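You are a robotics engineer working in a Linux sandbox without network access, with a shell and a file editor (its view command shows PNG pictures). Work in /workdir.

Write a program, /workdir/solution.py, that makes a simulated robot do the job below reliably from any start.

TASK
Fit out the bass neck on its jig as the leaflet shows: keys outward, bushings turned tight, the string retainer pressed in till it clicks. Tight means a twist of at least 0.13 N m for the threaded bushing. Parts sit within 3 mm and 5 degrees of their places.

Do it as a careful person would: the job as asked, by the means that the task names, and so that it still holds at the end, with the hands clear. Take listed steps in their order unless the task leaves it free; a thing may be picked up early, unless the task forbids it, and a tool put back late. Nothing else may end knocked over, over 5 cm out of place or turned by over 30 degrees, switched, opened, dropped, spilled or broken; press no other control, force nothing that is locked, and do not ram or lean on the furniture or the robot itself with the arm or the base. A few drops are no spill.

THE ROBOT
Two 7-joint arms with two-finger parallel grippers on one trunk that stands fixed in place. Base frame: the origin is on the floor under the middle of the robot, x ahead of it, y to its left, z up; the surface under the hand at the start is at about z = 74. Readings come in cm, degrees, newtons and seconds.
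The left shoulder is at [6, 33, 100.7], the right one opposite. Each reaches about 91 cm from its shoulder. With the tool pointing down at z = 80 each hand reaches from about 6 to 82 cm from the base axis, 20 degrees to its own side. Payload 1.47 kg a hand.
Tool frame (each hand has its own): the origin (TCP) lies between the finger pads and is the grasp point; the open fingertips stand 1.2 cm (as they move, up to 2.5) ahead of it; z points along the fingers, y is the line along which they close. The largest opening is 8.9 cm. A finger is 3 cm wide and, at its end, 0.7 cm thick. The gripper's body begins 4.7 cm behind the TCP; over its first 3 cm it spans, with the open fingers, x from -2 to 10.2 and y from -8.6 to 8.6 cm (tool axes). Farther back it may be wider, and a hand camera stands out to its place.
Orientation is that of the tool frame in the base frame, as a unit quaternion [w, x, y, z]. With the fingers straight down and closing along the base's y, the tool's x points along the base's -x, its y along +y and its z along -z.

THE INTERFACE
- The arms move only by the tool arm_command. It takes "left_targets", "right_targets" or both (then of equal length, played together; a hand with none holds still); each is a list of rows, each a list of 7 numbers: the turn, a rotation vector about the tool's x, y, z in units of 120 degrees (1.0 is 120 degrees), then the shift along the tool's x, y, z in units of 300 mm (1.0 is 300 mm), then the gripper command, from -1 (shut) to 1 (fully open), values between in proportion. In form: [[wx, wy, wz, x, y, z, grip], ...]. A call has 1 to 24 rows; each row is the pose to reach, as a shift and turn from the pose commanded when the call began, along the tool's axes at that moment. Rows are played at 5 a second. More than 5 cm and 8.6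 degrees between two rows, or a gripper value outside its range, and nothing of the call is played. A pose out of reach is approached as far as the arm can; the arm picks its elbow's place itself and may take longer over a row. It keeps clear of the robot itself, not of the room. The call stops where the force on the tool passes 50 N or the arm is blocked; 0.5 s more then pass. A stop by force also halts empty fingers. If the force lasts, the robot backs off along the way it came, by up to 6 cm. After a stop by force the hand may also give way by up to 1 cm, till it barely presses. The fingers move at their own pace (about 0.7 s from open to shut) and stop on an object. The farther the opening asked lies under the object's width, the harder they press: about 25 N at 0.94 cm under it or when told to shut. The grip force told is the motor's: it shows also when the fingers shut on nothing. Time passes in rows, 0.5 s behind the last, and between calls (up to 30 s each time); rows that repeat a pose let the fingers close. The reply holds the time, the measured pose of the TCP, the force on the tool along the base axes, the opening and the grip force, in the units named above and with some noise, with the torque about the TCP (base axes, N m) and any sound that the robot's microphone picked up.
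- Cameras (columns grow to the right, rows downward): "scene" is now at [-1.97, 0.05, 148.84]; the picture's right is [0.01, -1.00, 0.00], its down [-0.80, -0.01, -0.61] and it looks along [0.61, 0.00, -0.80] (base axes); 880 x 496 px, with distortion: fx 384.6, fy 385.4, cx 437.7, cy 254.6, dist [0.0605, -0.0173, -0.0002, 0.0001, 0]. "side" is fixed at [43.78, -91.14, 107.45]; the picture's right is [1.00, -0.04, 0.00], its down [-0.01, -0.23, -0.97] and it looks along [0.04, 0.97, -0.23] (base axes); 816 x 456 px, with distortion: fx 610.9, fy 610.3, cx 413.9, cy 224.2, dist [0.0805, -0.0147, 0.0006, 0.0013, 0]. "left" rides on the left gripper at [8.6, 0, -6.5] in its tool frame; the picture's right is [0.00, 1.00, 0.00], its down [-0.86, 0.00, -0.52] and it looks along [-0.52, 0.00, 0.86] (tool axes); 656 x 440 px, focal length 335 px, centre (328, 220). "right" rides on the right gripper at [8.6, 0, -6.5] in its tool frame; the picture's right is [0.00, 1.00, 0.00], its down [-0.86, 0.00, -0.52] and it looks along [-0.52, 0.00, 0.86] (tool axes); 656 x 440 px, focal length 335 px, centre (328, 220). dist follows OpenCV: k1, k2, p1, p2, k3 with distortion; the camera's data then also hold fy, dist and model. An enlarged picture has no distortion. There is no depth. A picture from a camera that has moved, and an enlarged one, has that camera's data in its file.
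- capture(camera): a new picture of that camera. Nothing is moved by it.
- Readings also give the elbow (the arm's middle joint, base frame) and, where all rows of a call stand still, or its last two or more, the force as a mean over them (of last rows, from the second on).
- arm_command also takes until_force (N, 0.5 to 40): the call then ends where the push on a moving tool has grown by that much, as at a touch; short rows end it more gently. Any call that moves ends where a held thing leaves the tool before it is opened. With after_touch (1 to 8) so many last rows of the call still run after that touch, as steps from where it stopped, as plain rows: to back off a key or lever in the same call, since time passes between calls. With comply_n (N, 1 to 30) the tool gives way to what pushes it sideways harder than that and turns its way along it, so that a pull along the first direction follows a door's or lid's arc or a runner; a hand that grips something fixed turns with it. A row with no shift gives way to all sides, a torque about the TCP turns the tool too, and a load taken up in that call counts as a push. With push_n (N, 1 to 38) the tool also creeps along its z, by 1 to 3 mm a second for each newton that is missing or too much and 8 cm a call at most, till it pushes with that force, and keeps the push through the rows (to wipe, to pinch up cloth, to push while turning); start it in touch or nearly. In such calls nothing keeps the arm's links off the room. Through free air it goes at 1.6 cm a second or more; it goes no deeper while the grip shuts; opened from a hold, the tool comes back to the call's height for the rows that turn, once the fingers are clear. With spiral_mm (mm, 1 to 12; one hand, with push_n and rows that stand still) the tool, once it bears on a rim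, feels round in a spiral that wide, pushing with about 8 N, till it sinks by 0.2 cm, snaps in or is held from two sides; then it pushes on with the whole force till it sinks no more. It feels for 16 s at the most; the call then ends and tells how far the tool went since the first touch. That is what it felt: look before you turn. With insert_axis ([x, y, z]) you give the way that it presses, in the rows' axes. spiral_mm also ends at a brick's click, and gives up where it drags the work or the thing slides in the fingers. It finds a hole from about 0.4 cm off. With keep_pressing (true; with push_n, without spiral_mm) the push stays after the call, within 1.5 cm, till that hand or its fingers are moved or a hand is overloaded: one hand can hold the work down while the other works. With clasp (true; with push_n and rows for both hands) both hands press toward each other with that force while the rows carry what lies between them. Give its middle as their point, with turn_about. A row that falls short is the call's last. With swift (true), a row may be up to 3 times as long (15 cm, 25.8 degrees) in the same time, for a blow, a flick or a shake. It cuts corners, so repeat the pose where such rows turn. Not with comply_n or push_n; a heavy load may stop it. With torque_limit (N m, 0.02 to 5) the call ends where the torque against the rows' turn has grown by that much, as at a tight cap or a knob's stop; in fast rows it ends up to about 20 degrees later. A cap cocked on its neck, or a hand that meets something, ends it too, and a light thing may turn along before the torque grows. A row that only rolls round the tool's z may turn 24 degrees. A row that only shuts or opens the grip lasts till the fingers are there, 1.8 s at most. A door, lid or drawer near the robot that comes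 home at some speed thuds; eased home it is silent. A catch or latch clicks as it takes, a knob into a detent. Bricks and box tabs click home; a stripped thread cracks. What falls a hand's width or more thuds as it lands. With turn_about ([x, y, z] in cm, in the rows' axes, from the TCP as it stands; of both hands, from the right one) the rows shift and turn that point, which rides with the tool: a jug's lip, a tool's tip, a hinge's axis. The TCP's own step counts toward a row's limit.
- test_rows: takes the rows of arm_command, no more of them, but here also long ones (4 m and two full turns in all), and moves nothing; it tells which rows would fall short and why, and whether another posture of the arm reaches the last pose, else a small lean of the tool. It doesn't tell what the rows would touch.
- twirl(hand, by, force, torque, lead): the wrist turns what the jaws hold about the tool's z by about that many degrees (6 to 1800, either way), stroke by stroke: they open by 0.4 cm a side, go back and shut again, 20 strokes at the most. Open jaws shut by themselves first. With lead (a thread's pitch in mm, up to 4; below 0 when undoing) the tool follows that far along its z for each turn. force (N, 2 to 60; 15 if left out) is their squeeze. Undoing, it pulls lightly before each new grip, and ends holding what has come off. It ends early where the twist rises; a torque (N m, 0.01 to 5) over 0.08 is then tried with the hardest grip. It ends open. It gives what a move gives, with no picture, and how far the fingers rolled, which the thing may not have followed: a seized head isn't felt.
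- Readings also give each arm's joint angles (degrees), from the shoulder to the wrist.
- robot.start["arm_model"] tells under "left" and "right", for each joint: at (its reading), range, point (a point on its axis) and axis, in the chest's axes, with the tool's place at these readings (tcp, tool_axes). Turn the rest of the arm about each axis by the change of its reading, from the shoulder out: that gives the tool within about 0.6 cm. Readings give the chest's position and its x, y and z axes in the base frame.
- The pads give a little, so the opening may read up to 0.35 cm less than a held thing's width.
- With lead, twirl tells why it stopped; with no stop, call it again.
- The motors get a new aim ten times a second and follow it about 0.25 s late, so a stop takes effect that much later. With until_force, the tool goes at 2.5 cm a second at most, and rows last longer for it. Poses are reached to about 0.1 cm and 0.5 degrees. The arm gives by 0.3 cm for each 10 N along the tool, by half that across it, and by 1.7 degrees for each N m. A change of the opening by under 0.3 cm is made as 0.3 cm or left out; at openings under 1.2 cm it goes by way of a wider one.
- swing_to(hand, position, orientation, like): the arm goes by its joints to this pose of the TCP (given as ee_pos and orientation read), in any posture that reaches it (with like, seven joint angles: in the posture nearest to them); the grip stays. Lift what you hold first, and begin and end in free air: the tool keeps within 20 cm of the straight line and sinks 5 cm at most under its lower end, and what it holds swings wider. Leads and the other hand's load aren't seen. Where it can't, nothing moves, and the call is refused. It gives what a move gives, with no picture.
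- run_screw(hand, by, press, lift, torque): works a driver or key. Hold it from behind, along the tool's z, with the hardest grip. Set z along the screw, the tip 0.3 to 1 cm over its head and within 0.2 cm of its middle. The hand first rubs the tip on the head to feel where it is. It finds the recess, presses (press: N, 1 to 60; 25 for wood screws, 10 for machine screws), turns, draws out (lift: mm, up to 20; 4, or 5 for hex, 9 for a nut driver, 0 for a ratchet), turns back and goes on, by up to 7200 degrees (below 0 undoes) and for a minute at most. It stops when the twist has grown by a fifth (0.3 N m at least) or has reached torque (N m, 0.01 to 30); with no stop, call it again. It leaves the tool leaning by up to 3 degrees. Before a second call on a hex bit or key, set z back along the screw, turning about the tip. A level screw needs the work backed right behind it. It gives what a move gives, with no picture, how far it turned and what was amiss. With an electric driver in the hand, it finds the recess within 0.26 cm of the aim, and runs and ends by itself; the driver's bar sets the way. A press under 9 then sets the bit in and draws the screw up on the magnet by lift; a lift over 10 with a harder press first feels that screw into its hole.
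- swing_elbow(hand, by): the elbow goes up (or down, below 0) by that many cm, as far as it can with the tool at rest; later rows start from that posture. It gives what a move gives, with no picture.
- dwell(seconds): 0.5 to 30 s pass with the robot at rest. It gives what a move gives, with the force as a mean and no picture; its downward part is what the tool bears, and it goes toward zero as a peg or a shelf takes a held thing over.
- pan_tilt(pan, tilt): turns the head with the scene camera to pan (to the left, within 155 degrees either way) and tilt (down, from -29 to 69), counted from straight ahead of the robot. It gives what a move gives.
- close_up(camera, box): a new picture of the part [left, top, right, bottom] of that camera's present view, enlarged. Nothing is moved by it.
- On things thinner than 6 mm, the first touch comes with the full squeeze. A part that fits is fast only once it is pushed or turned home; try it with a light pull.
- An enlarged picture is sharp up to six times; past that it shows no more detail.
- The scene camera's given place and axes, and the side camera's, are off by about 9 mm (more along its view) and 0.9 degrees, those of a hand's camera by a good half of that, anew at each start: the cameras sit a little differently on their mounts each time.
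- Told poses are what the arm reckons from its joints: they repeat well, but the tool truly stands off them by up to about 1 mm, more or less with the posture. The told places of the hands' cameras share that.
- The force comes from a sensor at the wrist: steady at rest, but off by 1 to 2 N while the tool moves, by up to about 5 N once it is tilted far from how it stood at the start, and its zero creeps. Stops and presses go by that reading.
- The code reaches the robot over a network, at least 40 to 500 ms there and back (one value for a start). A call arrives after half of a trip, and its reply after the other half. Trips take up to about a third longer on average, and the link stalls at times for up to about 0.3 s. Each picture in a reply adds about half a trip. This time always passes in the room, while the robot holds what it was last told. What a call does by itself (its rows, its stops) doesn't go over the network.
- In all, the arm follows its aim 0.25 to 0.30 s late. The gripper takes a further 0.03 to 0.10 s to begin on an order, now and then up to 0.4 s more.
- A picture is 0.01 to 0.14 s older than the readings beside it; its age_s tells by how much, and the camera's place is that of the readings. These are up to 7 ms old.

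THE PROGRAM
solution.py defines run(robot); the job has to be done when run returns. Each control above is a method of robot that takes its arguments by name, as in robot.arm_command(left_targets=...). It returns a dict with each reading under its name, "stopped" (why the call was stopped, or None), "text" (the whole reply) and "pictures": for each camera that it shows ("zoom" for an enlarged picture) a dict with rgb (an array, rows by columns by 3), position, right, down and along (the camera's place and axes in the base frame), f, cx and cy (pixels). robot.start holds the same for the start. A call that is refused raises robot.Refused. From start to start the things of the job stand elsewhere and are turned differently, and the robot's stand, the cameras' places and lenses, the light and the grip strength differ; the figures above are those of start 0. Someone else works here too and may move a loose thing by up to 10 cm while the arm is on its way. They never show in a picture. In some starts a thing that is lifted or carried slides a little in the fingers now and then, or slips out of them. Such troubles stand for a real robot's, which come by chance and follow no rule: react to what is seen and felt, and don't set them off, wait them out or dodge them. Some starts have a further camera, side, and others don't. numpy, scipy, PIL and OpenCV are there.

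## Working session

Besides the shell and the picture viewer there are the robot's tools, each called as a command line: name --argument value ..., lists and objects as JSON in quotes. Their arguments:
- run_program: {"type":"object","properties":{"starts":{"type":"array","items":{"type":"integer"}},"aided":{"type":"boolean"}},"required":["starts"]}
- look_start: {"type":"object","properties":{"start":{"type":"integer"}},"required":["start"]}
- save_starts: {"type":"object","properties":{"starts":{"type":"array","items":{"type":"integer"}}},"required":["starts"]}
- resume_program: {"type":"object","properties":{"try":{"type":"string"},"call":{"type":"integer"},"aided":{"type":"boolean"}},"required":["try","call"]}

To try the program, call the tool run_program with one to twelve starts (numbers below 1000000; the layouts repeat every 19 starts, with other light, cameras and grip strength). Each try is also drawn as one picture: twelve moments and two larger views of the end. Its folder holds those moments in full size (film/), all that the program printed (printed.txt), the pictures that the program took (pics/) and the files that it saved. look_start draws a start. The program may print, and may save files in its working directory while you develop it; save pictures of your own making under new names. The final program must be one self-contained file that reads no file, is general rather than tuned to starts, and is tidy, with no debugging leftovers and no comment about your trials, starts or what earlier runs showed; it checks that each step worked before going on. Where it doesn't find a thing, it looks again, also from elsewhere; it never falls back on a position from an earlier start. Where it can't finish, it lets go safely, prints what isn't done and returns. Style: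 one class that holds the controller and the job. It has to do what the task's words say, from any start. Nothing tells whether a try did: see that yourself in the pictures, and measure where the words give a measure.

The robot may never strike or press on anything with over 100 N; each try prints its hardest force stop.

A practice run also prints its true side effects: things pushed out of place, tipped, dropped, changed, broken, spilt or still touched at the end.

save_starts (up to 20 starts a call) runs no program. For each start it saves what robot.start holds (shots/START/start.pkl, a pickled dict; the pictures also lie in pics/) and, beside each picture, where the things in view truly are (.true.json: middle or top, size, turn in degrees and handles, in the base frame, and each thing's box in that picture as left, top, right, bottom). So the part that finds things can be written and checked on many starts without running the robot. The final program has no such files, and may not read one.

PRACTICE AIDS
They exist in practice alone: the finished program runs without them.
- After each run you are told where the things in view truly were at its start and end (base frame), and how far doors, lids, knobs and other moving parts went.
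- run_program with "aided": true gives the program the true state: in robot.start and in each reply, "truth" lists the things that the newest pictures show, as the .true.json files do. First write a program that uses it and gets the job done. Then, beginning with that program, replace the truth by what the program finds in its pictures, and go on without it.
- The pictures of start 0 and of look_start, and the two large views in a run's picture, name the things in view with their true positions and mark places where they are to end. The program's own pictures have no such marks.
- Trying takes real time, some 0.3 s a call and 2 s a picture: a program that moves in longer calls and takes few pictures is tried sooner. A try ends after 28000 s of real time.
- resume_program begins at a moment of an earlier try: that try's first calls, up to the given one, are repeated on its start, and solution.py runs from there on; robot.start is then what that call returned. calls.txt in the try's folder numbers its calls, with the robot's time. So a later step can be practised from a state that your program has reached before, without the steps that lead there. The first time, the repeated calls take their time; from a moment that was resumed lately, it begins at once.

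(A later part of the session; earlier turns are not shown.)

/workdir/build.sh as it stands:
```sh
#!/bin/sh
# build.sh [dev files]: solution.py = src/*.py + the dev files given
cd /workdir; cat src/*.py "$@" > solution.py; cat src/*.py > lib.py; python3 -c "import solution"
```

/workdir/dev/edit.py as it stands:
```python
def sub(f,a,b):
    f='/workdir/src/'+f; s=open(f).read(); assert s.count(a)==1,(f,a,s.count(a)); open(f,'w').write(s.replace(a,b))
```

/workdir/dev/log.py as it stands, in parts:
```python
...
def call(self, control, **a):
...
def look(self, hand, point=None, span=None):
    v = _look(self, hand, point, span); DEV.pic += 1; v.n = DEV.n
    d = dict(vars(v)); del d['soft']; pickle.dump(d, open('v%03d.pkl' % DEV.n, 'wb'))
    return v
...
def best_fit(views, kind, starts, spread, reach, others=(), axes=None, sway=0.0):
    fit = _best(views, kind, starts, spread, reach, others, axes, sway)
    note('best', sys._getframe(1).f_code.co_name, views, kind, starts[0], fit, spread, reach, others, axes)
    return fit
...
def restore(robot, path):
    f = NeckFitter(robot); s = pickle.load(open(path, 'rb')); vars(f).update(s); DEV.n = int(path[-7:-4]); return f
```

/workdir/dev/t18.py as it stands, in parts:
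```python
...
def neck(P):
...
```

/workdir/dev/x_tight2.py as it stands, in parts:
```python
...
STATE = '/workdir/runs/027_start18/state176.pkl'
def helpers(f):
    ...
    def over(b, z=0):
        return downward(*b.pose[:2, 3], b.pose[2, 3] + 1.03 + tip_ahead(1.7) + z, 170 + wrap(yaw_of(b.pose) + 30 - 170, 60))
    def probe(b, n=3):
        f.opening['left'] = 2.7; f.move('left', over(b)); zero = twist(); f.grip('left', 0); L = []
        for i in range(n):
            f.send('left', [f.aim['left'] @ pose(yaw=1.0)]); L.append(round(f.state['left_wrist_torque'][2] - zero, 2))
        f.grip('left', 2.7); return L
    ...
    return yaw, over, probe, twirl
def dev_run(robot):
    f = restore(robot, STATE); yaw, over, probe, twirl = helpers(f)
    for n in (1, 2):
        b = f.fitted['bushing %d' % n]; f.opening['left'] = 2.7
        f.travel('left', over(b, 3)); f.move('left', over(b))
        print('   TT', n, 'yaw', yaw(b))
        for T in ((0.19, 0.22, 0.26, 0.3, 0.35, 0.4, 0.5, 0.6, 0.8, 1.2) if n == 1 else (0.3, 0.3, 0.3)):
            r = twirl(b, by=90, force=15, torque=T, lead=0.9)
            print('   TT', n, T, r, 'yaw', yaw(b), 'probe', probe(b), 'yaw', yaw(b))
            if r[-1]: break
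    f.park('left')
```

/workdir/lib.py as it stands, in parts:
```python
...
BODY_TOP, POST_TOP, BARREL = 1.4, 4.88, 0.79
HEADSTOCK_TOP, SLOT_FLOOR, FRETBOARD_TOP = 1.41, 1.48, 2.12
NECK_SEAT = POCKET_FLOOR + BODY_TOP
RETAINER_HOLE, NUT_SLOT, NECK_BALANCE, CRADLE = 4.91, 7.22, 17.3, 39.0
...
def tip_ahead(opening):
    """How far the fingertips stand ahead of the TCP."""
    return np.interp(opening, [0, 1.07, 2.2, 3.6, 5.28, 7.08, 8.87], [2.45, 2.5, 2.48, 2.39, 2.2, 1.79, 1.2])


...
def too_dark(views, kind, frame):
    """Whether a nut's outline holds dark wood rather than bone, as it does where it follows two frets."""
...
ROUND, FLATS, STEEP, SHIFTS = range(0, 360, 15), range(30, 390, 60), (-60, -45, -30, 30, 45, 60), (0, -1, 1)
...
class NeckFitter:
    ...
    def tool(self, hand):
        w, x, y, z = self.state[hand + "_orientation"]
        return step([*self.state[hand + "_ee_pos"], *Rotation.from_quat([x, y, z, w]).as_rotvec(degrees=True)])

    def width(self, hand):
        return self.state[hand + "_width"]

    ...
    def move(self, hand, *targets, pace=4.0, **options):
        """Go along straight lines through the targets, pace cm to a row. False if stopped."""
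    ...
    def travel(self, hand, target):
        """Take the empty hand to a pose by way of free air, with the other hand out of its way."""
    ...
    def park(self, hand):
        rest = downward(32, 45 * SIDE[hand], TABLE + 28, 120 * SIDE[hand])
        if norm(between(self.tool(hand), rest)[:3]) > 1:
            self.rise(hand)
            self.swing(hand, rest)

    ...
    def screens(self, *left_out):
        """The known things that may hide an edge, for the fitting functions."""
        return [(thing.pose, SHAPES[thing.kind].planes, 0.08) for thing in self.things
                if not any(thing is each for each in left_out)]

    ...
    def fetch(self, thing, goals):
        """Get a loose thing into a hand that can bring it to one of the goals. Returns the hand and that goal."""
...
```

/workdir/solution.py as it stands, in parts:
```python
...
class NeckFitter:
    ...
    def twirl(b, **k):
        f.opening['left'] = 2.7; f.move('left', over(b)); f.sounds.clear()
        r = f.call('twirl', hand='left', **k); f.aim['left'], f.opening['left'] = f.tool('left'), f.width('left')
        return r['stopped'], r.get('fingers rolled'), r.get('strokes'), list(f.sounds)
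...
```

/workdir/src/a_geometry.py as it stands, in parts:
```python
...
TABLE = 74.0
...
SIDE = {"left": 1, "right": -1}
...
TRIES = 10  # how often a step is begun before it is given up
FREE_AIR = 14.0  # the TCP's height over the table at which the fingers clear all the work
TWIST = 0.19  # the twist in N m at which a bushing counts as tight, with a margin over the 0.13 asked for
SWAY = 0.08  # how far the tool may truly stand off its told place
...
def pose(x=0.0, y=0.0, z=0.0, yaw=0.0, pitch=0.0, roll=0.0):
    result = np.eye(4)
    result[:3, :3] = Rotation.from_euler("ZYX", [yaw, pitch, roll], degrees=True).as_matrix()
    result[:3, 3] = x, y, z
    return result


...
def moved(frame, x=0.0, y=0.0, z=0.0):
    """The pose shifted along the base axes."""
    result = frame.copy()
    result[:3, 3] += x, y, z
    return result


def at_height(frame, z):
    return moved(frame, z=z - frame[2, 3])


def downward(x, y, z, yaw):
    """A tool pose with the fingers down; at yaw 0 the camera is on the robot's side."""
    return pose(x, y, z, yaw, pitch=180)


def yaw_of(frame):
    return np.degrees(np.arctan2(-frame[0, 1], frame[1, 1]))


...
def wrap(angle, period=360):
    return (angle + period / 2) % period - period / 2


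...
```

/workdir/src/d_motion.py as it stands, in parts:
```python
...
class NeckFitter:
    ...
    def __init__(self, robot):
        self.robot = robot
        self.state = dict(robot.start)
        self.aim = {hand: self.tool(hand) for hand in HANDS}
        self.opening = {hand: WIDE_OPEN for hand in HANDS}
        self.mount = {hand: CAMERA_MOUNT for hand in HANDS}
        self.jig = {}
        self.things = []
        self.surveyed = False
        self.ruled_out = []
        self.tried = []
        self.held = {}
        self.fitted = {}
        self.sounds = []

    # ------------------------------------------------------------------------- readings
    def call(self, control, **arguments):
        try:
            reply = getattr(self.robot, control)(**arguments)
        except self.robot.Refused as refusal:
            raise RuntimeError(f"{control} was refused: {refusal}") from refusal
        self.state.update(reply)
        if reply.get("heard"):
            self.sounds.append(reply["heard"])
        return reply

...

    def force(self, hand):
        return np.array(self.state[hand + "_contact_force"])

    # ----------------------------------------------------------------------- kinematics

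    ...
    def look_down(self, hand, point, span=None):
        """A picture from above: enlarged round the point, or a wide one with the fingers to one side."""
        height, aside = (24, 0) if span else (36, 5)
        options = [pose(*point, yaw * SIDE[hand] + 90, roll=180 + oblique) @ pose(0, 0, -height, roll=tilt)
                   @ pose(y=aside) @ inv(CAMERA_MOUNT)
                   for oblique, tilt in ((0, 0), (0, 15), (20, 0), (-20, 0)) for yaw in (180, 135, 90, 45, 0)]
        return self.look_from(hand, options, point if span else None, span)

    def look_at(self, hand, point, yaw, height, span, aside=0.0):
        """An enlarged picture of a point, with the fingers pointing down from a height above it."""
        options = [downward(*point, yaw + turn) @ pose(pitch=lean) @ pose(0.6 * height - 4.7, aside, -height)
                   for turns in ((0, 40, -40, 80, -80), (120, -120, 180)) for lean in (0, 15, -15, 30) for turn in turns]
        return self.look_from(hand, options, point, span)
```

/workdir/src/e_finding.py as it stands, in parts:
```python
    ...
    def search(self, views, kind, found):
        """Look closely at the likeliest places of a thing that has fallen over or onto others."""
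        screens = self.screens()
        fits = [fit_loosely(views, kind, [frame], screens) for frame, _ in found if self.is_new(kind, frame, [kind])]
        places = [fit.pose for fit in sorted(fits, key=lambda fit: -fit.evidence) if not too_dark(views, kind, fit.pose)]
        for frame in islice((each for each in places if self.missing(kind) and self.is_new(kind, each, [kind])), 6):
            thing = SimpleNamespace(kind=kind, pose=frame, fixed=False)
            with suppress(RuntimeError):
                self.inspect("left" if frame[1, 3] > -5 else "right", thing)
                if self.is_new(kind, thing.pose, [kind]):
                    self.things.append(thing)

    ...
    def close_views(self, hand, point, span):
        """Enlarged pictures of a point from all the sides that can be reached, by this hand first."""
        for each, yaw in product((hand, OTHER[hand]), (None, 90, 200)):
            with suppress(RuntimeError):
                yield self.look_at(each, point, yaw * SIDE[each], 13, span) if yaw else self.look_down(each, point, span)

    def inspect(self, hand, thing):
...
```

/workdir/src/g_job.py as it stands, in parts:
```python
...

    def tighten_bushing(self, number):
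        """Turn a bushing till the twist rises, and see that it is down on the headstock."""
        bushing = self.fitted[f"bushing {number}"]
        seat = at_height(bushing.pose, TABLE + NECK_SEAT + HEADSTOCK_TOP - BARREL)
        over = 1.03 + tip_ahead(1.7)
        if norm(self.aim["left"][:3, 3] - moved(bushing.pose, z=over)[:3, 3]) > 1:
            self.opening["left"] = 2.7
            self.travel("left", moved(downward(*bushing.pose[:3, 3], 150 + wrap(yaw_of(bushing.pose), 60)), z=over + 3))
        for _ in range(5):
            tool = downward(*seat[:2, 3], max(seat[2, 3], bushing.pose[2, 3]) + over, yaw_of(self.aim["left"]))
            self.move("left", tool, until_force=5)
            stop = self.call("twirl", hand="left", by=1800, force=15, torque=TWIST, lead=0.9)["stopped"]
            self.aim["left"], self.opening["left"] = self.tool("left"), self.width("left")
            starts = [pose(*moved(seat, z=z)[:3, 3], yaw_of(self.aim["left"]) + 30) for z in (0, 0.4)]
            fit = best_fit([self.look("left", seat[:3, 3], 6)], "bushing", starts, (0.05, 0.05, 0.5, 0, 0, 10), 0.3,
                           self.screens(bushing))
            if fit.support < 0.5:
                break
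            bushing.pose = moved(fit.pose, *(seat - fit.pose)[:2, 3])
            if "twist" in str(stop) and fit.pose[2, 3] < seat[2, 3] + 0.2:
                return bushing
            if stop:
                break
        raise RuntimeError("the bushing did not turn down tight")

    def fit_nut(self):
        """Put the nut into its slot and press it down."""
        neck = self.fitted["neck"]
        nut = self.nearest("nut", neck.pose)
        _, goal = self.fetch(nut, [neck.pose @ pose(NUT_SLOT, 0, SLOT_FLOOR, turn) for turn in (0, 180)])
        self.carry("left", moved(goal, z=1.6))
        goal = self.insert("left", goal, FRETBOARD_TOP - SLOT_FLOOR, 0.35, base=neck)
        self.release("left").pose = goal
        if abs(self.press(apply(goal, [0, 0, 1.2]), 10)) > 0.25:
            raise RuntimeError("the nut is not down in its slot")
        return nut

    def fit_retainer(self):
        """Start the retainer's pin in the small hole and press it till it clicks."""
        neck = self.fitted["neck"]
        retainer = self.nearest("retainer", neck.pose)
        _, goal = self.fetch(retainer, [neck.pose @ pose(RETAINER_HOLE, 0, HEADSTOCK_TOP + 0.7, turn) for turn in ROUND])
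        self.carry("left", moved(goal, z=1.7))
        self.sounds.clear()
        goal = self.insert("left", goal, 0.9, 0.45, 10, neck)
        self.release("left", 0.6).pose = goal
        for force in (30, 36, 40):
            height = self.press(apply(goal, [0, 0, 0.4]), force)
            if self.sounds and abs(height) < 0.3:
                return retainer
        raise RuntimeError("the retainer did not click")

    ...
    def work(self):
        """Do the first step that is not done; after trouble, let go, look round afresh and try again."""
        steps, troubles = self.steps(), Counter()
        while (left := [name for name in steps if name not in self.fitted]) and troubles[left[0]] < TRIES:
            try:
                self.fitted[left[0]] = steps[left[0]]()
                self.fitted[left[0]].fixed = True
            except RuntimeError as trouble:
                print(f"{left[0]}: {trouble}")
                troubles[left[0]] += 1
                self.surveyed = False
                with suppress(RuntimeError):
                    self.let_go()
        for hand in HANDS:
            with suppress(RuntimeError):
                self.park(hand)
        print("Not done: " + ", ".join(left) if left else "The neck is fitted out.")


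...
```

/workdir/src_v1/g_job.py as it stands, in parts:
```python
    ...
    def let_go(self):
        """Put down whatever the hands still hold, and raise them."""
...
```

resume_program --try "027_start18" --call 176 --aided true

```text
start 18: the program ran to its end; ended at 918 s after 155 calls; force stops 0; side effects: none; picture: runs/028_start18/film.png
truly, at the start (base frame, cm): machine head middle [32.8, 11.3, 76.4], turned 156.0 degrees; machine head middle [36.5, 29.5, 76.4], turned -155.0 degrees; machine head middle [39.0, 13.3, 76.4], turned -177.0 degrees; machine head middle [38.1, 2.5, 76.4], turned -26.0 degrees; bass neck middle [66.6, -3.0, 75.0], turned -85.0 degrees; bone nut middle [44.2, -8.5, 74.6], turned -18.0 degrees; threaded bushing middle [33.6, -23.9, 74.8], turned 33.0 degrees; threaded bushing middle [47.0, -29.8, 74.8], turned 72.0 degrees; threaded bushing middle [36.1, -7.3, 74.8], turned -69.0 degrees; threaded bushing middle [44.5, -20.8, 74.8], turned 55.0 degrees; string retainer middle [48.8, -34.9, 74.8], turned -120.0 degrees; bushing board middle [38.3, -22.5, 74.9], turned -90.0 degrees; power lead middle [42.5, -46.2, 74.2]; power plug middle [53.7, -44.1, 74.5], turned 90.0 degrees; power plug middle [53.7, -48.3, 74.5], turned 90.0 degrees; patch lead middle [42.3, -54.7, 74.3]
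truly, at the end (base frame, cm): machine head middle [46.7, 13.6, 77.6], turned -90.0 degrees; machine head middle [46.7, 18.5, 77.6], turned -90.0 degrees; machine head middle [55.9, 18.5, 77.6], turned 88.0 degrees; machine head middle [55.9, 13.5, 77.6], turned 89.0 degrees; bass neck middle [51.2, -2.2, 77.6], turned -90.0 degrees; bone nut middle [44.2, -8.5, 74.6], turned -18.0 degrees; threaded bushing middle [33.6, -23.9, 74.8], turned 33.0 degrees; threaded bushing middle [47.0, -29.8, 74.8], turned 72.0 degrees; threaded bushing middle [53.8, 18.5, 78.0], turned -63.0 degrees; threaded bushing middle [53.8, 13.5, 78.0], turned 62.0 degrees; string retainer middle [48.8, -34.9, 74.8], turned -120.0 degrees; burnt valve middle [40.8, 54.0, 79.2], turned -90.0 degrees; power lead middle [42.5, -46.2, 74.2]; valve holder middle [40.8, 54.0, 74.9], turned -90.0 degrees; patch lead middle [42.3, -54.7, 74.3]; power lead middle [42.5, -63.4, 74.2]
real 215s
```

```bash
cd /workdir; grep -h "TT" runs/028_start18/log.txt | sed 's/the twist at the wrist rose to the torque asked for/ROSE/' | cut -c1-300
```

```text
   TT 1 yaw 12.4 (truth -48.0 z 78.0 head [90.0])
   TT 1 0.19 ('ROSE', 1.0, 2, []) yaw 8.5 (truth -51.0 z 78.0 head [89.0]) probe [0.18, 0.23, 0.3] yaw 7.8 (truth -52.0 z 78.0 head [89.0])
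   TT 1 0.22 ('ROSE', 1.0, 2, []) yaw 4.0 (truth -56.0 z 78.0 head [89.0]) probe [0.19, 0.23, 0.29] yaw 3.7 (truth -56.0 z 78.0 head [89.0])
   TT 1 0.26 ('ROSE', 1.0, 2, []) yaw 3.4 (truth -57.0 z 78.0 head [89.0]) probe [0.21, 0.25, 0.3] yaw 2.8 (truth -57.0 z 78.0 head [89.0])
   TT 1 0.3 (None, 90.0, 2, []) yaw 2.4 (truth -58.0 z 78.0 head [89.0]) probe [0.2, 0.25, 0.31] yaw 1.9 (truth -58.0 z 78.0 head [89.0])
   TT 1 0.35 (None, 90.0, 4, []) yaw 0.7 (truth -60.0 z 78.0 head [89.0]) probe [0.2, 0.24, 0.3] yaw 0.1 (truth -60.0 z 78.0 head [89.0])
   TT 1 0.4 (None, 90.0, 3, []) yaw 59.6 (truth -61.0 z 78.0 head [89.0]) probe [0.17, 0.2, 0.24] yaw 59.2 (truth -61.0 z 78.0 head [89.0])
   TT 1 0.5 (None, 90.0, 2, []) yaw 58.9 (truth -61.0 z 78.0 head [89.0]) probe [0.14, 0.22, 0.28] yaw 58.5 (truth -62.0 z 78.0 head [89.0])
   TT 1 0.6 (None, 90.0, 2, []) yaw 58.2 (truth -62.0 z 78.0 head [89.0]) probe [0.12, 0.26, 0.31] yaw 57.9 (truth -62.0 z 78.0 head [89.0])
   TT 1 0.8 (None, 90.0, 2, []) yaw 57.4 (truth -63.0 z 78.0 head [88.0]) probe [0.14, 0.27, 0.26] yaw 57.1 (truth -63.0 z 78.0 head [88.0])
   TT 1 1.2 (None, 90.0, 2, []) yaw 56.8 (truth -63.0 z 78.0 head [88.0]) probe [0.18, 0.21, 0.27] yaw 56.6 (truth -64.0 z 78.0 head [88.0])
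   TT 2 yaw 13.2 (truth 73.0 z 78.0 head [90.0])
   TT 2 0.3 ('ROSE', 1.0, 2, []) yaw 4.3 (truth 64.0 z 78.0 head [90.0]) probe [0.17, 0.25, 0.31] yaw 3.7 (truth 64.0 z 78.0 head [90.0])
   TT 2 0.3 ('ROSE', 1.0, 2, []) yaw 3.6 (truth 63.0 z 78.0 head [90.0]) probe [0.18, 0.26, 0.33] yaw 3.0 (truth 63.0 z 78.0 head [89.0])
   TT 2 0.3 ('ROSE', 1.0, 2, []) yaw 2.9 (truth 63.0 z 78.0 head [89.0]) probe [0.18, 0.26, 0.3] yaw 2.5 (truth 62.0 z 78.0 head [89.0])
```

```bash
cd /workdir/dev; cat > /tmp/e1.py <<'EOF'
from edit import sub
s=open('/workdir/src/g_job.py').read()
old=s[s.index('    def tighten_bushing'):s.index('    def fit_nut')]
sub('g_job.py',old,'''    def tighten_bushing(self, number):
        """Turn a bushing till it is down on the headstock and a fresh twist no longer moves it."""
        bushing = self.fitted[f"bushing {number}"]
        seat = at_height(bushing.pose, TABLE + NECK_SEAT + HEADSTOCK_TOP - BARREL)

        def on_flats(near_yaw):
            yaw = near_yaw + wrap(yaw_of(bushing.pose) + 30 - near_yaw, 60)
            return downward(*seat[:2, 3], max(seat[2, 3], bushing.pose[2, 3]) + 1.03 + tip_ahead(1.7), yaw)

        if norm(self.aim["left"][:3, 3] - on_flats(180)[:3, 3]) > 1:
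            self.opening["left"] = 2.7
            self.travel("left", moved(on_flats(180), z=3))
        stalled = False
        for _ in range(12):
            self.move("left", on_flats(yaw_of(self.aim["left"])), until_force=5)
            stop = self.call("twirl", hand="left", by=1800, force=15, torque=TWIST, lead=0.9)["stopped"]
            self.aim["left"], self.opening["left"] = self.tool("left"), self.width("left")
            starts = [pose(*moved(seat, z=z)[:3, 3], yaw_of(self.aim["left"]) + turn)
                      for z in (0, 0.4) for turn in (10, 30, 50)]
            fit = best_fit([self.look("left", seat[:3, 3], 6)], "bushing", starts, (0.05, 0.05, 0.5, 0, 0, 10), 0.3,
                           self.screens(bushing))
            if fit.support < 0.5 or stop and fit.pose[2, 3] > seat[2, 3] + 0.2:
                break
            turned = wrap(yaw_of(fit.pose) - yaw_of(bushing.pose), 60)
            bushing.pose = moved(fit.pose, *(seat - fit.pose)[:2, 3])
            if stalled and "twist" in str(stop) and abs(turned) < 1.5:
                return bushing
            stalled = "twist" in str(stop)
        raise RuntimeError("the bushing did not turn down tight")

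''')
sub('a_geometry.py','TWIST = 0.19 ','TWIST = 0.2 ')
EOF
PYTHONPATH=. python3 /tmp/e1.py; python3 - <<'EOF'
s=open('/workdir/dev/x_tight2.py').read()
s=s[:s.index('def dev_run')]+'''def dev_run(robot):
    f = restore(robot, STATE); yaw, over, probe, twirl = helpers(f)
    f.fitted.pop('tightening 1'); f.fitted.update(nut=1, retainer=1)
    f.work()
    for n in (1, 2, 3, 4):
        b = f.fitted['bushing %d' % n]; f.opening['left'] = 2.7
        f.travel('left', over(b, 3)); f.move('left', over(b))
        print('   TT', n, 'yaw', yaw(b), 'probe', probe(b), 'yaw', yaw(b), 'probe', probe(b), yaw(b))
    f.park('left')
'''
open('/workdir/dev/x_tight3.py','w').write(s)
EOF
cd ..; ./build.sh dev/log.py dev/x_tight3.py
```

```text
(no output)
```

resume_program --try "027_start18" --call 176 --aided true

```text
start 18: the program ran to its end; ended at 1206 s after 178 calls; force stops 0; side effects: none; picture: runs/029_start18/film.png
truly, at the start (base frame, cm): machine head middle [32.8, 11.3, 76.4], turned 156.0 degrees; machine head middle [36.5, 29.5, 76.4], turned -155.0 degrees; machine head middle [39.0, 13.3, 76.4], turned -177.0 degrees; machine head middle [38.1, 2.5, 76.4], turned -26.0 degrees; bass neck middle [66.6, -3.0, 75.0], turned -85.0 degrees; bone nut middle [44.2, -8.5, 74.6], turned -18.0 degrees; threaded bushing middle [33.6, -23.9, 74.8], turned 33.0 degrees; threaded bushing middle [47.0, -29.8, 74.8], turned 72.0 degrees; threaded bushing middle [36.1, -7.3, 74.8], turned -69.0 degrees; threaded bushing middle [44.5, -20.8, 74.8], turned 55.0 degrees; string retainer middle [48.8, -34.9, 74.8], turned -120.0 degrees; bushing board middle [38.3, -22.5, 74.9], turned -90.0 degrees; power lead middle [42.5, -46.2, 74.2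]; power plug middle [53.7, -44.1, 74.5], turned 90.0 degrees; power plug middle [53.7, -48.3, 74.5], turned 90.0 degrees; patch lead middle [42.3, -54.7, 74.3]
truly, at the end (base frame, cm): machine head middle [46.7, 13.6, 77.6], turned -91.0 degrees; machine head middle [46.7, 18.6, 77.6], turned -91.0 degrees; machine head middle [55.9, 18.5, 77.6], turned 89.0 degrees; machine head middle [55.9, 13.5, 77.6], turned 90.0 degrees; bass neck middle [51.2, -2.2, 77.6], turned -90.0 degrees; bone nut middle [44.2, -8.5, 74.6], turned -18.0 degrees; threaded bushing middle [48.8, 18.5, 78.0], turned 62.0 degrees; threaded bushing middle [48.8, 13.5, 78.0], turned 123.0 degrees; threaded bushing middle [53.8, 18.5, 78.0], turned -57.0 degrees; threaded bushing middle [53.8, 13.5, 78.0], turned 70.0 degrees; string retainer middle [48.8, -34.9, 74.8], turned -120.0 degrees; burnt valve middle [40.8, 54.0, 79.2], turned -90.0 degrees; power lead middle [42.5, -46.2, 74.2]; valve holder middle [40.8, 54.0, 74.9], turned -90.0 degrees; patch lead middle [42.3, -54.7, 74.3]; power lead middle [42.5, -63.4, 74.2]
real 428s The neck is fitted out.
```

```bash
cd /workdir; grep -h "TT\|== tight\|best tighten\|rolled" runs/029_start18/log.txt | sed 's/best tighten_bushing bushing//; s/ d \[.*//' | cut -c1-220
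```

```text
== tighten_bushing (1,) call 176
     {'fingers rolled': 1.0, 'strokes': 2}
    [182] sup 0.95 ev 14 [53.6  18.62 77.26] yaw -173.1 tilt 0
     {'fingers rolled': 1.0, 'strokes': 2}
    [185] sup 0.96 ev 14 [53.62 18.64 77.25] yaw -175.7 tilt 0
     {'fingers rolled': 1.0, 'strokes': 2}
    [188] sup 0.94 ev 13 [53.66 18.62 77.25] yaw -176.4 tilt 0
== tighten_bushing (3,) call 204
     {'fingers rolled': 1140.0, 'strokes': 7}
    [207] sup 0.97 ev 17 [48.8  18.58 77.57] yaw 29.7 tilt 0
     {'fingers rolled': 1029.0, 'strokes': 8}
    [210] sup 0.97 ev 14 [48.67 18.66 77.27] yaw 129.7 tilt 0
     {'fingers rolled': 1.0, 'strokes': 2}
    [213] sup 0.94 ev 16 [48.68 18.68 77.25] yaw 124.8 tilt 0
     {'fingers rolled': 1.0, 'strokes': 2}
    [216] sup 0.99 ev 15 [48.7  18.66 77.26] yaw 122.8 tilt 0
     {'fingers rolled': 1.0, 'strokes': 2}
    [219] sup 0.99 ev 15 [48.72 18.67 77.26] yaw 122.7 tilt 0
== tighten_bushing (4,) call 252
     {'fingers rolled': 1080.0, 'strokes': 7}
    [255] sup 0.97 ev 17 [48.79 13.62 77.59] yaw 29.7 tilt 0
     {'fingers rolled': 1069.0, 'strokes': 8}
    [258] sup 0.97 ev 17 [48.78 13.66 77.27] yaw 73.0 tilt 0
     {'fingers rolled': 1.0, 'strokes': 2}
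    [261] sup 0.97 ev 17 [48.79 13.66 77.27] yaw 67.8 tilt 0
     {'fingers rolled': 1.0, 'strokes': 2}
    [264] sup 0.98 ev 15 [48.79 13.66 77.27] yaw 64.6 tilt 0
     {'fingers rolled': 1.0, 'strokes': 2}
    [267] sup 0.99 ev 18 [48.79 13.66 77.27] yaw 64.2 tilt 0
   TT 1 yaw 3.7 (truth -56.0 z 78.0 head [89.0]) probe [0.18, 0.22, 0.32] yaw 3.5 (truth -57.0 z 78.0 head [89.0]) probe [0.18, 0.26, 0.28] 3.0 (truth -57.0 z 78.0 head [89.0])
   TT 2 yaw 12.9 (truth 73.0 z 78.0 head [90.0]) probe [0.22, 0.24, 0.25] yaw 11.6 (truth 72.0 z 78.0 head [90.0]) probe [0.2, 0.27, 0.23] 10.4 (truth 70.0 z 78.0 head [89.0])
   TT 3 yaw 3.0 (truth 63.0 z 78.0 head [-91.0]) probe [0.12, 0.27, 0.29] yaw 2.6 (truth 62.0 z 78.0 head [-91.0]) probe [0.19, 0.26, 0.29] 2.1 (truth 62.0 z 78.0 head [-92.0])
   TT 4 yaw 4.5 (truth 124.0 z 78.0 head [-91.0]) probe [0.17, 0.21, 0.28] yaw 4.0 (truth 124.0 z 78.0 head [-91.0]) probe [0.16, 0.27, 0.31] 3.7 (truth 123.0 z 78.0 head [-91.0])
```

```bash
cd /workdir
grep -ho "'heard': [^}]*" runs/0[12]*/log.txt | sort | uniq -c; ./build.sh; awk 'length>120{print FILENAME": "FNR": "length}' src/*.py; python3 -m pyflakes solution.py 2>&1 | head; python3 - <<'EOF'
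import re,ast,collections
s=open('/workdir/solution.py').read(); t=ast.parse(s)
names=collections.Counter(re.findall(r'[A-Za-z_]\w*',s))
for n in ast.walk(t):
    if isinstance(n,(ast.FunctionDef,ast.ClassDef)) and names[n.name]<2: print('unused',n.name)
    if isinstance(n,ast.Name) and isinstance(n.ctx,ast.Store) and names[n.id]<2: print('unused',n.id)
    if isinstance(n,ast.alias) and names[n.asname or n.name]<2: print('unused',n.name)
    if isinstance(n,ast.arg) and names[n.arg]<2: print('unused arg',n.arg)
EOF
grep -n "self.force\|\.ways\|\.restings" solution.py | cut -c1-120
```

```text
     28 'heard': 'snap'
      1 'heard': 'thud'
src/d_motion.py: 193: 121
src/e_finding.py: 65: 121
src/e_finding.py: 82: 121
src/g_job.py: 113: 121
python3.13: No module named pyflakes
unused run
unused __init__
519:    for resting, z in product(loose.ways if fallen else loose.usual, levels):
1060:                    for resting in LOOSE[thing.kind].restings]
```

```bash
cd /workdir; for f in runs/01[5-9]*/log.txt runs/02*/log.txt; do sed -n '/== fit_retainer/,$p' $f | grep -e "-> lower\|-> press\|heard" | tail -4 | sed "s/ *-> //; s/ *{'heard': //" | tr '\n' ' '; echo; done | grep snap
```

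```text
lower 0.094 'snap'} press -0.04 
lower 0.023 lower 0.083 'snap'} press 0.06 
lower 0.109 'snap'} press 0.02 
lower 0.239 'snap'} press 0.02 
lower 0.199 'snap'} press 0.01 
lower 0.259 'snap'} press 0.04 
lower -0.021 lower 0.079 'snap'} press 0.0 
lower -0.021 lower 0.069 'snap'} press 0.02 
lower 0.122 'snap'} press 0.03 
lower 0.169 'snap'} press -0.01 
lower 0.24 'snap'} press 0.03 
lower -0.101 lower 0.169 'snap'} press -0.03 
lower 0.14 'snap'} press 0.01 
lower 0.161 'snap'} press 0.03 
lower -0.009 lower 0.229 'snap'} press 0.08 
lower -0.041 lower 0.209 'snap'} press -0.01 
lower -0.001 lower 0.1 'snap'} press 0.0 
lower 0.069 lower 0.099 'snap'} press 0.01 
lower 0.009 lower 0.209 'snap'} press -0.04 
lower -0.081 lower 0.21 'snap'} press 0.11 
lower 0.68 lower 0.12 'snap'} press 0.01 
lower 0.019 lower 0.129 'snap'} press 0.04 
lower 0.269 'snap'} press 0.02 
lower -0.041 lower 0.303 'snap'} press -0.03 
lower 0.259 'snap'} press 0.03 
```

```bash
cd /workdir/dev; cat > /tmp/e1.py <<'EOF'
from edit import sub
sub('d_motion.py','''
    def force(self, hand):
        return np.array(self.state[hand + "_contact_force"])
''','')
sub('d_motion.py','''        self.sounds = []
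''','''        self.clicked = False
''')
sub('d_motion.py','''        if reply.get("heard"):
            self.sounds.append(reply["heard"])
''','''        self.clicked |= any(sound in str(reply.get("heard")) for sound in ("snap", "click"))
''')
sub('g_job.py','        self.sounds.clear()\n','        self.clicked = False\n')
sub('g_job.py','if self.sounds and abs','if self.clicked and abs')
sub('d_motion.py','''        options = [downward(*point, yaw + turn) @ pose(pitch=lean) @ pose(0.6 * height - 4.7, aside, -height)
                   for turns in ((0, 40, -40, 80, -80), (120, -120, 180)) for lean in (0, 15, -15, 30) for turn in turns]
''','''        options = [downward(*point, yaw + turn) @ pose(pitch=lean) @ pose(0.6 * height - 4.7, aside, -height)
                   for turns in ((0, 40, -40, 80, -80), (120, -120, 180))
                   for lean, turn in product((0, 15, -15, 30), turns)]
''')
sub('e_finding.py','''        places = [fit.pose for fit in sorted(fits, key=lambda fit: -fit.evidence) if not too_dark(views, kind, fit.pose)]
''','''        fits.sort(key=lambda fit: -fit.evidence)
        places = [fit.pose for fit in fits if not too_dark(views, kind, fit.pose)]
''')
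sub('e_finding.py','''                yield self.look_at(each, point, yaw * SIDE[each], 13, span) if yaw else self.look_down(each, point, span)
''','''                if yaw is None:
                    yield self.look_down(each, point, span)
                else:
                    yield self.look_at(each, point, yaw * SIDE[each], 13, span)
''')
sub('g_job.py','''        _, goal = self.fetch(retainer, [neck.pose @ pose(RETAINER_HOLE, 0, HEADSTOCK_TOP + 0.7, turn) for turn in ROUND])
''','''        seat = neck.pose @ pose(RETAINER_HOLE, 0, HEADSTOCK_TOP + 0.7)
        _, goal = self.fetch(retainer, [seat @ pose(yaw=turn) for turn in ROUND])
''')
sub('g_job.py','''            except RuntimeError as trouble:
                print(f"{left[0]}: {trouble}")
                troubles[left[0]] += 1
                self.surveyed = False
                with suppress(RuntimeError):
                    self.let_go()
''','''            except FAULTS as trouble:
                print(f"{left[0]}: {trouble}")
                troubles[left[0]] += 1
                self.surveyed = False
                with suppress(*FAULTS):
                    self.let_go()
''')
sub('a_geometry.py','''FREE_AIR = 14.0''','''FAULTS = (RuntimeError, ValueError, LookupError)  # a failed check, or a fit that finds nothing to work on
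FREE_AIR = 14.0''')
EOF
PYTHONPATH=. python3 /tmp/e1.py; cd ..; awk 'length>120{print FILENAME": "FNR": "length}' src/*.py; ./build.sh dev/log.py
```

```text
(no output)
```

run_program --starts '[19,20,21,22,23,24,25,26]'

```text
start 19: the program ran to its end; ended at 1191 s after 336 calls; force stops 0; side effects: none; picture: runs/030_start19/film.png
truly, at the start (base frame, cm): machine head middle [61.9, 34.4, 76.4], turned -137.0 degrees; machine head middle [63.5, 19.8, 76.4], turned -17.0 degrees; machine head middle [44.7, 5.8, 76.4], turned 143.0 degrees; machine head middle [39.4, 27.0, 76.4], turned -82.0 degrees; bass neck middle [69.1, -11.1, 75.0], turned -92.0 degrees; bone nut middle [46.7, 12.8, 74.6], turned -101.0 degrees; threaded bushing middle [37.8, -20.2, 74.8], turned 78.0 degrees; threaded bushing middle [48.6, -16.7, 74.8], turned -25.0 degrees; threaded bushing middle [47.4, -6.8, 74.8], turned 141.0 degrees; threaded bushing middle [38.5, -2.5, 74.8], turned -157.0 degrees; string retainer middle [50.7, -32.2, 74.8], turned -6.0 degrees; bushing board middle [43.3, -22.5, 74.9], turned -90.0 degrees; power lead middle [47.5, -46.2, 74.2]; power plug middle [58.7, -44.1, 74.5], turned 90.0 degrees; power plug middle [58.7, -48.3, 74.5], turned 90.0 degrees
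truly, at the end (base frame, cm): machine head middle [51.7, 13.5, 77.6], turned -91.0 degrees; machine head middle [60.9, 18.5, 77.6], turned 89.0 degrees; machine head middle [60.9, 13.5, 77.6], turned 89.0 degrees; machine head middle [51.7, 18.6, 77.6], turned -91.0 degrees; bass neck middle [56.2, -2.2, 77.6], turned -90.0 degrees; bone nut middle [56.3, 8.8, 78.7], turned -90.0 degrees; threaded bushing middle [53.8, 13.5, 78.0], turned 65.0 degrees; threaded bushing middle [53.8, 18.5, 78.0], turned 5.0 degrees; threaded bushing middle [58.8, 18.5, 78.0], turned 125.0 degrees; threaded bushing middle [58.8, 13.5, 78.0], turned -176.0 degrees; string retainer middle [56.3, 11.1, 78.1], turned 164.0 degrees; burnt valve middle [45.8, 54.0, 79.2], turned -90.0 degrees; valve holder middle [45.8, 54.0, 74.9], turned -90.0 degrees; power lead middle [47.5, -46.2, 74.2]; patch lead middle [47.3, -54.7, 74.3]; power lead middle [47.5, -63.4, 74.2]
real 912s The neck is fitted out.

start 20: the program ran to its end; ended at 1332 s after 379 calls; force stops 0; side effects: none; picture: runs/030_start20/film.png
truly, at the start (base frame, cm): machine head middle [54.5, 28.4, 76.4], turned 121.0 degrees; machine head middle [46.9, 13.3, 76.4], turned 82.0 degrees; machine head middle [53.3, 1.8, 76.4], turned -98.0 degrees; machine head middle [44.2, 2.0, 76.4], turned 81.0 degrees; bass neck middle [78.3, -3.8, 75.0], turned -98.0 degrees; bone nut middle [68.6, -13.7, 74.6], turned -3.0 degrees; threaded bushing middle [54.5, -28.1, 74.8], turned -57.0 degrees; threaded bushing middle [67.6, -28.6, 74.8], turned 3.0 degrees; threaded bushing middle [45.0, -10.9, 74.8], turned -85.0 degrees; threaded bushing middle [54.8, -13.6, 74.8], turned -106.0 degrees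; string retainer middle [41.5, -31.0, 74.8], turned -127.0 degrees; bushing board middle [48.3, -27.5, 74.9], turned -90.0 degrees; power lead middle [52.5, -51.2, 74.2]
truly, at the end (base frame, cm): machine head middle [56.7, 8.6, 77.6], turned -90.0 degrees; machine head middle [65.9, 13.5, 77.6], turned 89.0 degrees; machine head middle [56.7, 13.5, 77.6], turned -91.0 degrees; machine head middle [65.9, 8.5, 77.6], turned 89.0 degrees; bass neck middle [61.2, -7.2, 77.6], turned -90.0 degrees; bone nut middle [61.3, 3.9, 78.7], turned 90.0 degrees; threaded bushing middle [58.8, 13.5, 78.0], turned 3.0 degrees; threaded bushing middle [58.8, 8.6, 78.0], turned 3.0 degrees; threaded bushing middle [63.8, 8.5, 78.0], turned -58.0 degrees; threaded bushing middle [63.8, 13.5, 78.0], turned -118.0 degrees; string retainer middle [61.3, 6.1, 78.1], turned 179.0 degrees; burnt valve middle [50.8, 49.0, 79.2], turned -90.0 degrees; valve holder middle [50.8, 49.0, 74.9], turned -90.0 degrees; power lead middle [52.5, -51.2, 74.2]; bushing board middle [48.3, -27.5, 74.9], turned -90.0 degrees; patch lead middle [52.3, -59.7, 74.3]
real 951s The neck is fitted out.

start 21: the program ran to its end; ended at 1474 s after 383 calls; force stops 0; side effects: none; picture: runs/030_start21/film.png
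truly, at the start (base frame, cm): machine head middle [38.9, 27.5, 76.4], turned 72.0 degrees; machine head middle [38.8, 17.1, 76.4], turned -132.0 degrees; machine head middle [40.3, 37.7, 76.4], turned 179.0 degrees; machine head middle [43.9, 3.1, 76.4], turned -79.0 degrees; bass neck middle [67.3, 5.9, 75.0], turned 100.0 degrees; bone nut middle [32.2, 16.1, 74.6], turned -2.0 degrees; threaded bushing middle [32.9, -0.7, 74.8], turned 110.0 degrees; threaded bushing middle [42.8, -3.5, 75.7], turned -110.0 degrees; threaded bushing middle [36.6, -17.6, 74.8], turned -109.0 degrees; threaded bushing middle [32.0, 10.2, 74.8], turned 80.0 degrees; string retainer middle [37.2, 5.0, 74.8], turned 154.0 degrees; bushing board middle [41.6, -11.3, 74.9], turned -91.0 degrees; power plug middle [53.7, -34.1, 74.5], turned 90.0 degrees; power lead middle [42.5, -36.2, 74.2]; power plug middle [53.7, -38.3, 74.5], turned 90.0 degrees
truly, at the end (base frame, cm): machine head middle [55.9, 28.5, 77.6], turned 89.0 degrees; machine head middle [46.7, 28.6, 77.6], turned -91.0 degrees; machine head middle [55.9, 23.5, 77.6], turned 89.0 degrees; machine head middle [46.7, 23.5, 77.6], turned -91.0 degrees; bass neck middle [51.2, 7.8, 77.6], turned -90.0 degrees; bone nut middle [51.3, 18.8, 78.7], turned 90.0 degrees; threaded bushing middle [48.8, 28.5, 78.0], turned 124.0 degrees; threaded bushing middle [53.8, 23.5, 78.0], turned -115.0 degrees; threaded bushing middle [48.8, 23.5, 78.0], turned -116.0 degrees; threaded bushing middle [53.8, 28.5, 78.0], turned 64.0 degrees; string retainer middle [51.3, 21.1, 78.1], turned -175.0 degrees; patch lead middle [42.3, -44.7, 74.3]; power lead middle [42.5, -53.4, 74.2]; burnt valve middle [40.8, 64.0, 79.2], turned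 -90.0 degrees; power lead middle [42.5, -36.2, 74.2]; valve holder middle [40.8, 64.0, 74.9], turned -90.0 degrees
real 1080s head 3: the head has moved|head 3: the head is not properly in the fingers|The neck is fitted out.

start 22: the program ran to its end; ended at 1699 s after 485 calls; force stops 0; side effects: none; picture: runs/030_start22/film.png
truly, at the start (base frame, cm): machine head middle [55.3, 0.5, 76.4], turned -168.0 degrees; machine head middle [51.8, 12.9, 76.4], turned -158.0 degrees; machine head middle [55.1, 27.9, 76.4], turned -173.0 degrees; machine head middle [47.6, -11.4, 76.4], turned 22.0 degrees; bass neck middle [74.4, -9.9, 75.0], turned -86.0 degrees; bone nut middle [46.9, 19.2, 74.6], turned -6.0 degrees; threaded bushing middle [61.7, -38.9, 74.8], turned 164.0 degrees; threaded bushing middle [53.4, -11.0, 74.8], turned 10.0 degrees; threaded bushing middle [45.9, 6.9, 74.8], turned -126.0 degrees; threaded bushing middle [53.8, -25.0, 74.8], turned 168.0 degrees; string retainer middle [42.8, -24.7, 74.8], turned -176.0 degrees; bushing board middle [48.3, -27.5, 74.9], turned -90.0 degrees; power lead middle [52.5, -51.2, 74.2]; power plug middle [63.7, -49.1, 74.5], turned 90.0 degrees; power plug middle [63.7, -53.3, 74.5], turned 90.0 degrees; patch lead middle [52.3, -59.7, 74.3]
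truly, at the end (base frame, cm): machine head middle [65.9, 8.5, 77.6], turned 89.0 degrees; machine head middle [65.9, 13.5, 77.6], turned 89.0 degrees; machine head middle [56.7, 13.6, 77.6], turned -91.0 degrees; machine head middle [56.7, 8.6, 77.6], turned -91.0 degrees; bass neck middle [61.2, -7.2, 77.6], turned -90.0 degrees; bone nut middle [61.3, 3.8, 78.7], turned -91.0 degrees; threaded bushing middle [58.8, 8.5, 78.0], turned -178.0 degrees; threaded bushing middle [63.8, 8.5, 78.0], turned 3.0 degrees; threaded bushing middle [63.8, 13.5, 78.0], turned -117.0 degrees; threaded bushing middle [58.8, 13.5, 78.0], turned -178.0 degrees; string retainer middle [61.3, 6.1, 78.1], turned 106.0 degrees; burnt valve middle [50.8, 49.0, 79.2], turned -90.0 degrees; valve holder middle [50.8, 49.0, 74.9], turned -90.0 degrees; power lead middle [52.5, -51.2, 74.2]; bushing board middle [48.3, -27.5, 74.9], turned -90.0 degrees; patch lead middle [52.3, -59.7, 74.3]
real 1178s nut: the nut is not properly in the fingers|retainer: the retainer did not click|The neck is fitted out.

start 23: the program ran to its end; ended at 1464 s after 424 calls; force stops 0; side effects: none; picture: runs/030_start23/film.png
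truly, at the start (base frame, cm): machine head middle [45.0, 18.5, 76.4], turned 161.0 degrees; machine head middle [59.6, 24.8, 76.4], turned -148.0 degrees; machine head middle [52.4, -2.2, 76.4], turned -95.0 degrees; machine head middle [43.2, -16.5, 76.4], turned -178.0 degrees; bass neck middle [77.1, -2.1, 75.0], turned -96.0 degrees; bone nut middle [67.8, -1.3, 74.6], turned -17.0 degrees; threaded bushing middle [51.8, -10.0, 74.8], turned 148.0 degrees; threaded bushing middle [43.4, -37.1, 74.8], turned 152.0 degrees; threaded bushing middle [45.6, -2.1, 74.8], turned 36.0 degrees; threaded bushing middle [66.4, -11.1, 74.8], turned 128.0 degrees; string retainer middle [46.0, -7.7, 74.8], turned -157.0 degrees; bushing board middle [48.3, -27.5, 74.9], turned -90.0 degrees; burnt valve middle [50.8, 49.0, 79.2], turned -90.0 degrees; scrap tray middle [65.3, 45.5, 75.5], turned -90.0 degrees; valve holder middle [50.8, 49.0, 74.9], turned -90.0 degrees; power lead middle [52.5, -51.2, 74.2]
truly, at the end (base frame, cm): machine head middle [65.9, 8.5, 77.6], turned 90.0 degrees; machine head middle [65.9, 13.5, 77.6], turned 89.0 degrees; machine head middle [56.7, 13.5, 77.6], turned -90.0 degrees; machine head middle [56.7, 8.5, 77.6], turned -91.0 degrees; bass neck middle [61.2, -7.2, 77.6], turned -90.0 degrees; bone nut middle [61.3, 3.8, 78.7], turned -90.0 degrees; threaded bushing middle [58.8, 13.5, 78.0], turned 126.0 degrees; threaded bushing middle [58.8, 8.5, 78.0], turned -175.0 degrees; threaded bushing middle [63.8, 13.5, 78.0], turned 5.0 degrees; threaded bushing middle [63.8, 8.5, 78.0], turned -114.0 degrees; string retainer middle [61.3, 6.1, 78.1], turned -163.0 degrees; burnt valve middle [50.8, 49.0, 79.2], turned -90.0 degrees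; valve holder middle [50.8, 49.0, 74.9], turned -90.0 degrees; power lead middle [52.5, -51.2, 74.2]; bushing board middle [48.3, -27.5, 74.9], turned -90.0 degrees; patch lead middle [52.3, -59.7, 74.3]
real 1051s neck: the neck is not properly in the fingers|bushing 2: the bushing is not properly in the fingers|The neck is fitted out.

start 24: the program ran to its end; ended at 1313 s after 361 calls; force stops 0; side effects: none; picture: runs/030_start24/film.png
truly, at the start (base frame, cm): machine head middle [50.3, -6.4, 76.4], turned 18.0 degrees; machine head middle [41.4, 14.9, 76.4], turned 116.0 degrees; machine head middle [63.1, -4.6, 76.4], turned 156.0 degrees; machine head middle [48.7, 7.2, 76.4], turned -71.0 degrees; bass neck middle [74.6, 8.3, 75.0], turned 96.0 degrees; bone nut middle [40.2, 5.5, 74.6], turned -152.0 degrees; threaded bushing middle [38.3, -6.4, 74.8], turned -3.0 degrees; threaded bushing middle [63.7, -24.2, 74.8], turned -96.0 degrees; threaded bushing middle [38.1, -31.6, 74.8], turned 101.0 degrees; threaded bushing middle [58.2, -33.3, 74.8], turned 30.0 degrees; string retainer middle [36.9, -17.7, 74.8], turned 126.0 degrees; power lead middle [47.5, -46.2, 74.2]; bushing board middle [43.3, -22.5, 74.9], turned -90.0 degrees; power plug middle [58.7, -44.1, 74.5], turned 90.0 degrees; power plug middle [58.7, -48.3, 74.5], turned 90.0 degrees; patch lead middle [47.3, -54.8, 74.3]
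truly, at the end (base frame, cm): machine head middle [51.7, 13.5, 77.6], turned -90.0 degrees; machine head middle [60.9, 18.4, 77.6], turned 89.0 degrees; machine head middle [60.9, 13.4, 77.6], turned 89.0 degrees; machine head middle [51.7, 18.5, 77.6], turned -91.0 degrees; bass neck middle [56.2, -2.2, 77.6], turned -90.0 degrees; bone nut middle [56.3, 8.8, 78.7], turned -90.0 degrees; threaded bushing middle [58.8, 18.5, 78.0], turned 9.0 degrees; threaded bushing middle [58.8, 13.5, 78.0], turned -51.0 degrees; threaded bushing middle [53.8, 13.5, 78.0], turned 129.0 degrees; threaded bushing middle [53.8, 18.5, 78.0], turned 68.0 degrees; string retainer middle [56.3, 11.1, 78.1], turned -163.0 degrees; burnt valve middle [45.8, 54.0, 79.2], turned -90.0 degrees; valve holder middle [45.8, 54.0, 74.9], turned -90.0 degrees; power lead middle [47.5, -46.2, 74.2]; patch lead middle [47.3, -54.8, 74.3]; power lead middle [47.5, -63.4, 74.2]
real 967s The neck is fitted out.

start 25: the program ran to its end; ended at 187 s after 102 calls; force stops 0; side effects: none; picture: runs/030_start25/film.png
truly, at the start (base frame, cm): machine head middle [39.8, 15.6, 76.4], turned 24.0 degrees; machine head middle [47.5, 23.6, 76.4], turned -69.0 degrees; machine head middle [44.8, 31.4, 76.4], turned -106.0 degrees; machine head middle [48.6, -7.2, 76.4], turned 128.0 degrees; bass neck middle [74.7, -3.5, 75.0], turned -85.0 degrees; bone nut middle [37.7, -26.1, 74.6], turned -132.0 degrees; threaded bushing middle [43.0, -1.1, 74.8], turned -83.0 degrees; threaded bushing middle [36.1, -38.3, 74.8], turned -58.0 degrees; threaded bushing middle [40.8, -9.1, 74.8], turned 153.0 degrees; threaded bushing middle [48.6, 4.5, 74.8], turned -39.0 degrees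; string retainer middle [63.7, -24.4, 74.8], turned -166.0 degrees; bushing board middle [43.3, -27.5, 74.9], turned -90.0 degrees
truly, at the end (base frame, cm): machine head middle [39.8, 15.6, 76.4], turned 24.0 degrees; machine head middle [47.5, 23.6, 76.4], turned -69.0 degrees; machine head middle [44.8, 31.4, 76.4], turned -106.0 degrees; machine head middle [48.6, -7.2, 76.4], turned 128.0 degrees; bass neck middle [74.7, -3.5, 75.0], turned -85.0 degrees; bone nut middle [37.7, -26.1, 74.6], turned -132.0 degrees; threaded bushing middle [43.0, -1.1, 74.8], turned -83.0 degrees; threaded bushing middle [36.1, -38.3, 74.8], turned -58.0 degrees; threaded bushing middle [40.8, -9.1, 74.8], turned 153.0 degrees; threaded bushing middle [48.6, 4.5, 74.8], turned -39.0 degrees; string retainer middle [63.7, -24.4, 74.8], turned -166.0 degrees; burnt valve middle [45.8, 49.0, 79.2], turned -90.0 degrees; valve holder middle [45.8, 49.0, 74.9], turned -90.0 degrees; power lead middle [47.5, -51.2, 74.2]; bushing board middle [43.3, -27.5, 74.9], turned -90.0 degrees; patch lead middle [47.3, -59.7, 74.3]
real 178s jig: the jig was not found|jig: the jig was not found|jig: the jig was not found|jig: the jig was not found|jig: the jig was not found|jig: the jig was not found|jig: the jig was not found|jig: the jig was not found|jig: the jig was not found|jig: the jig was not found|Not done: jig, head 1, head 2, head 3, head 4, neck, bushing 1, tightening 1, bushing 2, t

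start 26: the program ran to its end; ended at 170 s after 102 calls; force stops 0; side effects: none; picture: runs/030_start26/film.png
truly, at the start (base frame, cm): machine head middle [60.2, 20.3, 76.4], turned 16.0 degrees; machine head middle [53.3, 2.7, 76.4], turned -1.0 degrees; machine head middle [61.5, -3.1, 76.4], turned 159.0 degrees; machine head middle [60.8, 7.0, 76.4], turned -75.0 degrees; bass neck middle [86.3, -5.7, 75.0], turned -82.0 degrees; bone nut middle [64.4, -22.6, 74.6], turned 70.0 degrees; threaded bushing middle [62.1, 13.3, 74.8], turned 74.0 degrees; threaded bushing middle [53.0, -26.2, 74.8], turned 142.0 degrees; threaded bushing middle [63.6, -9.6, 74.8], turned 151.0 degrees; threaded bushing middle [59.8, -15.6, 75.6], turned 73.0 degrees; string retainer middle [55.8, -6.5, 74.8], turned -100.0 degrees; bushing board middle [58.5, -22.7, 74.9], turned -90.0 degrees
truly, at the end (base frame, cm): machine head middle [60.2, 20.3, 76.4], turned 16.0 degrees; machine head middle [53.3, 2.7, 76.4], turned -1.0 degrees; machine head middle [61.5, -3.1, 76.4], turned 159.0 degrees; machine head middle [60.8, 7.0, 76.4], turned -75.0 degrees; bass neck middle [86.3, -5.7, 75.0], turned -82.0 degrees; bone nut middle [64.4, -22.6, 74.6], turned 70.0 degrees; threaded bushing middle [62.1, 13.3, 74.8], turned 74.0 degrees; threaded bushing middle [53.0, -26.2, 74.8], turned 142.0 degrees; threaded bushing middle [63.6, -9.6, 74.8], turned 151.0 degrees; threaded bushing middle [59.8, -15.6, 75.6], turned 73.0 degrees; string retainer middle [55.8, -6.5, 74.8], turned -100.0 degrees; burnt valve middle [60.8, 54.0, 79.2], turned -90.0 degrees; valve holder middle [60.8, 54.0, 74.9], turned -90.0 degrees; power lead middle [62.5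, -46.2, 74.2]; patch lead middle [62.3, -54.8, 74.3]; bushing board middle [58.5, -22.7, 74.9], turned -90.0 degrees
real 165s jig: the jig was not found|jig: the jig was not found|jig: the jig was not found|jig: the jig was not found|jig: the jig was not found|jig: the jig was not found|jig: the jig was not found|jig: the jig was not found|jig: the jig was not found|jig: the jig was not found|Not done: jig, head 1, head 2, head 3, head 4, neck, bushing 1, tightening 1, bushing 2, t
```

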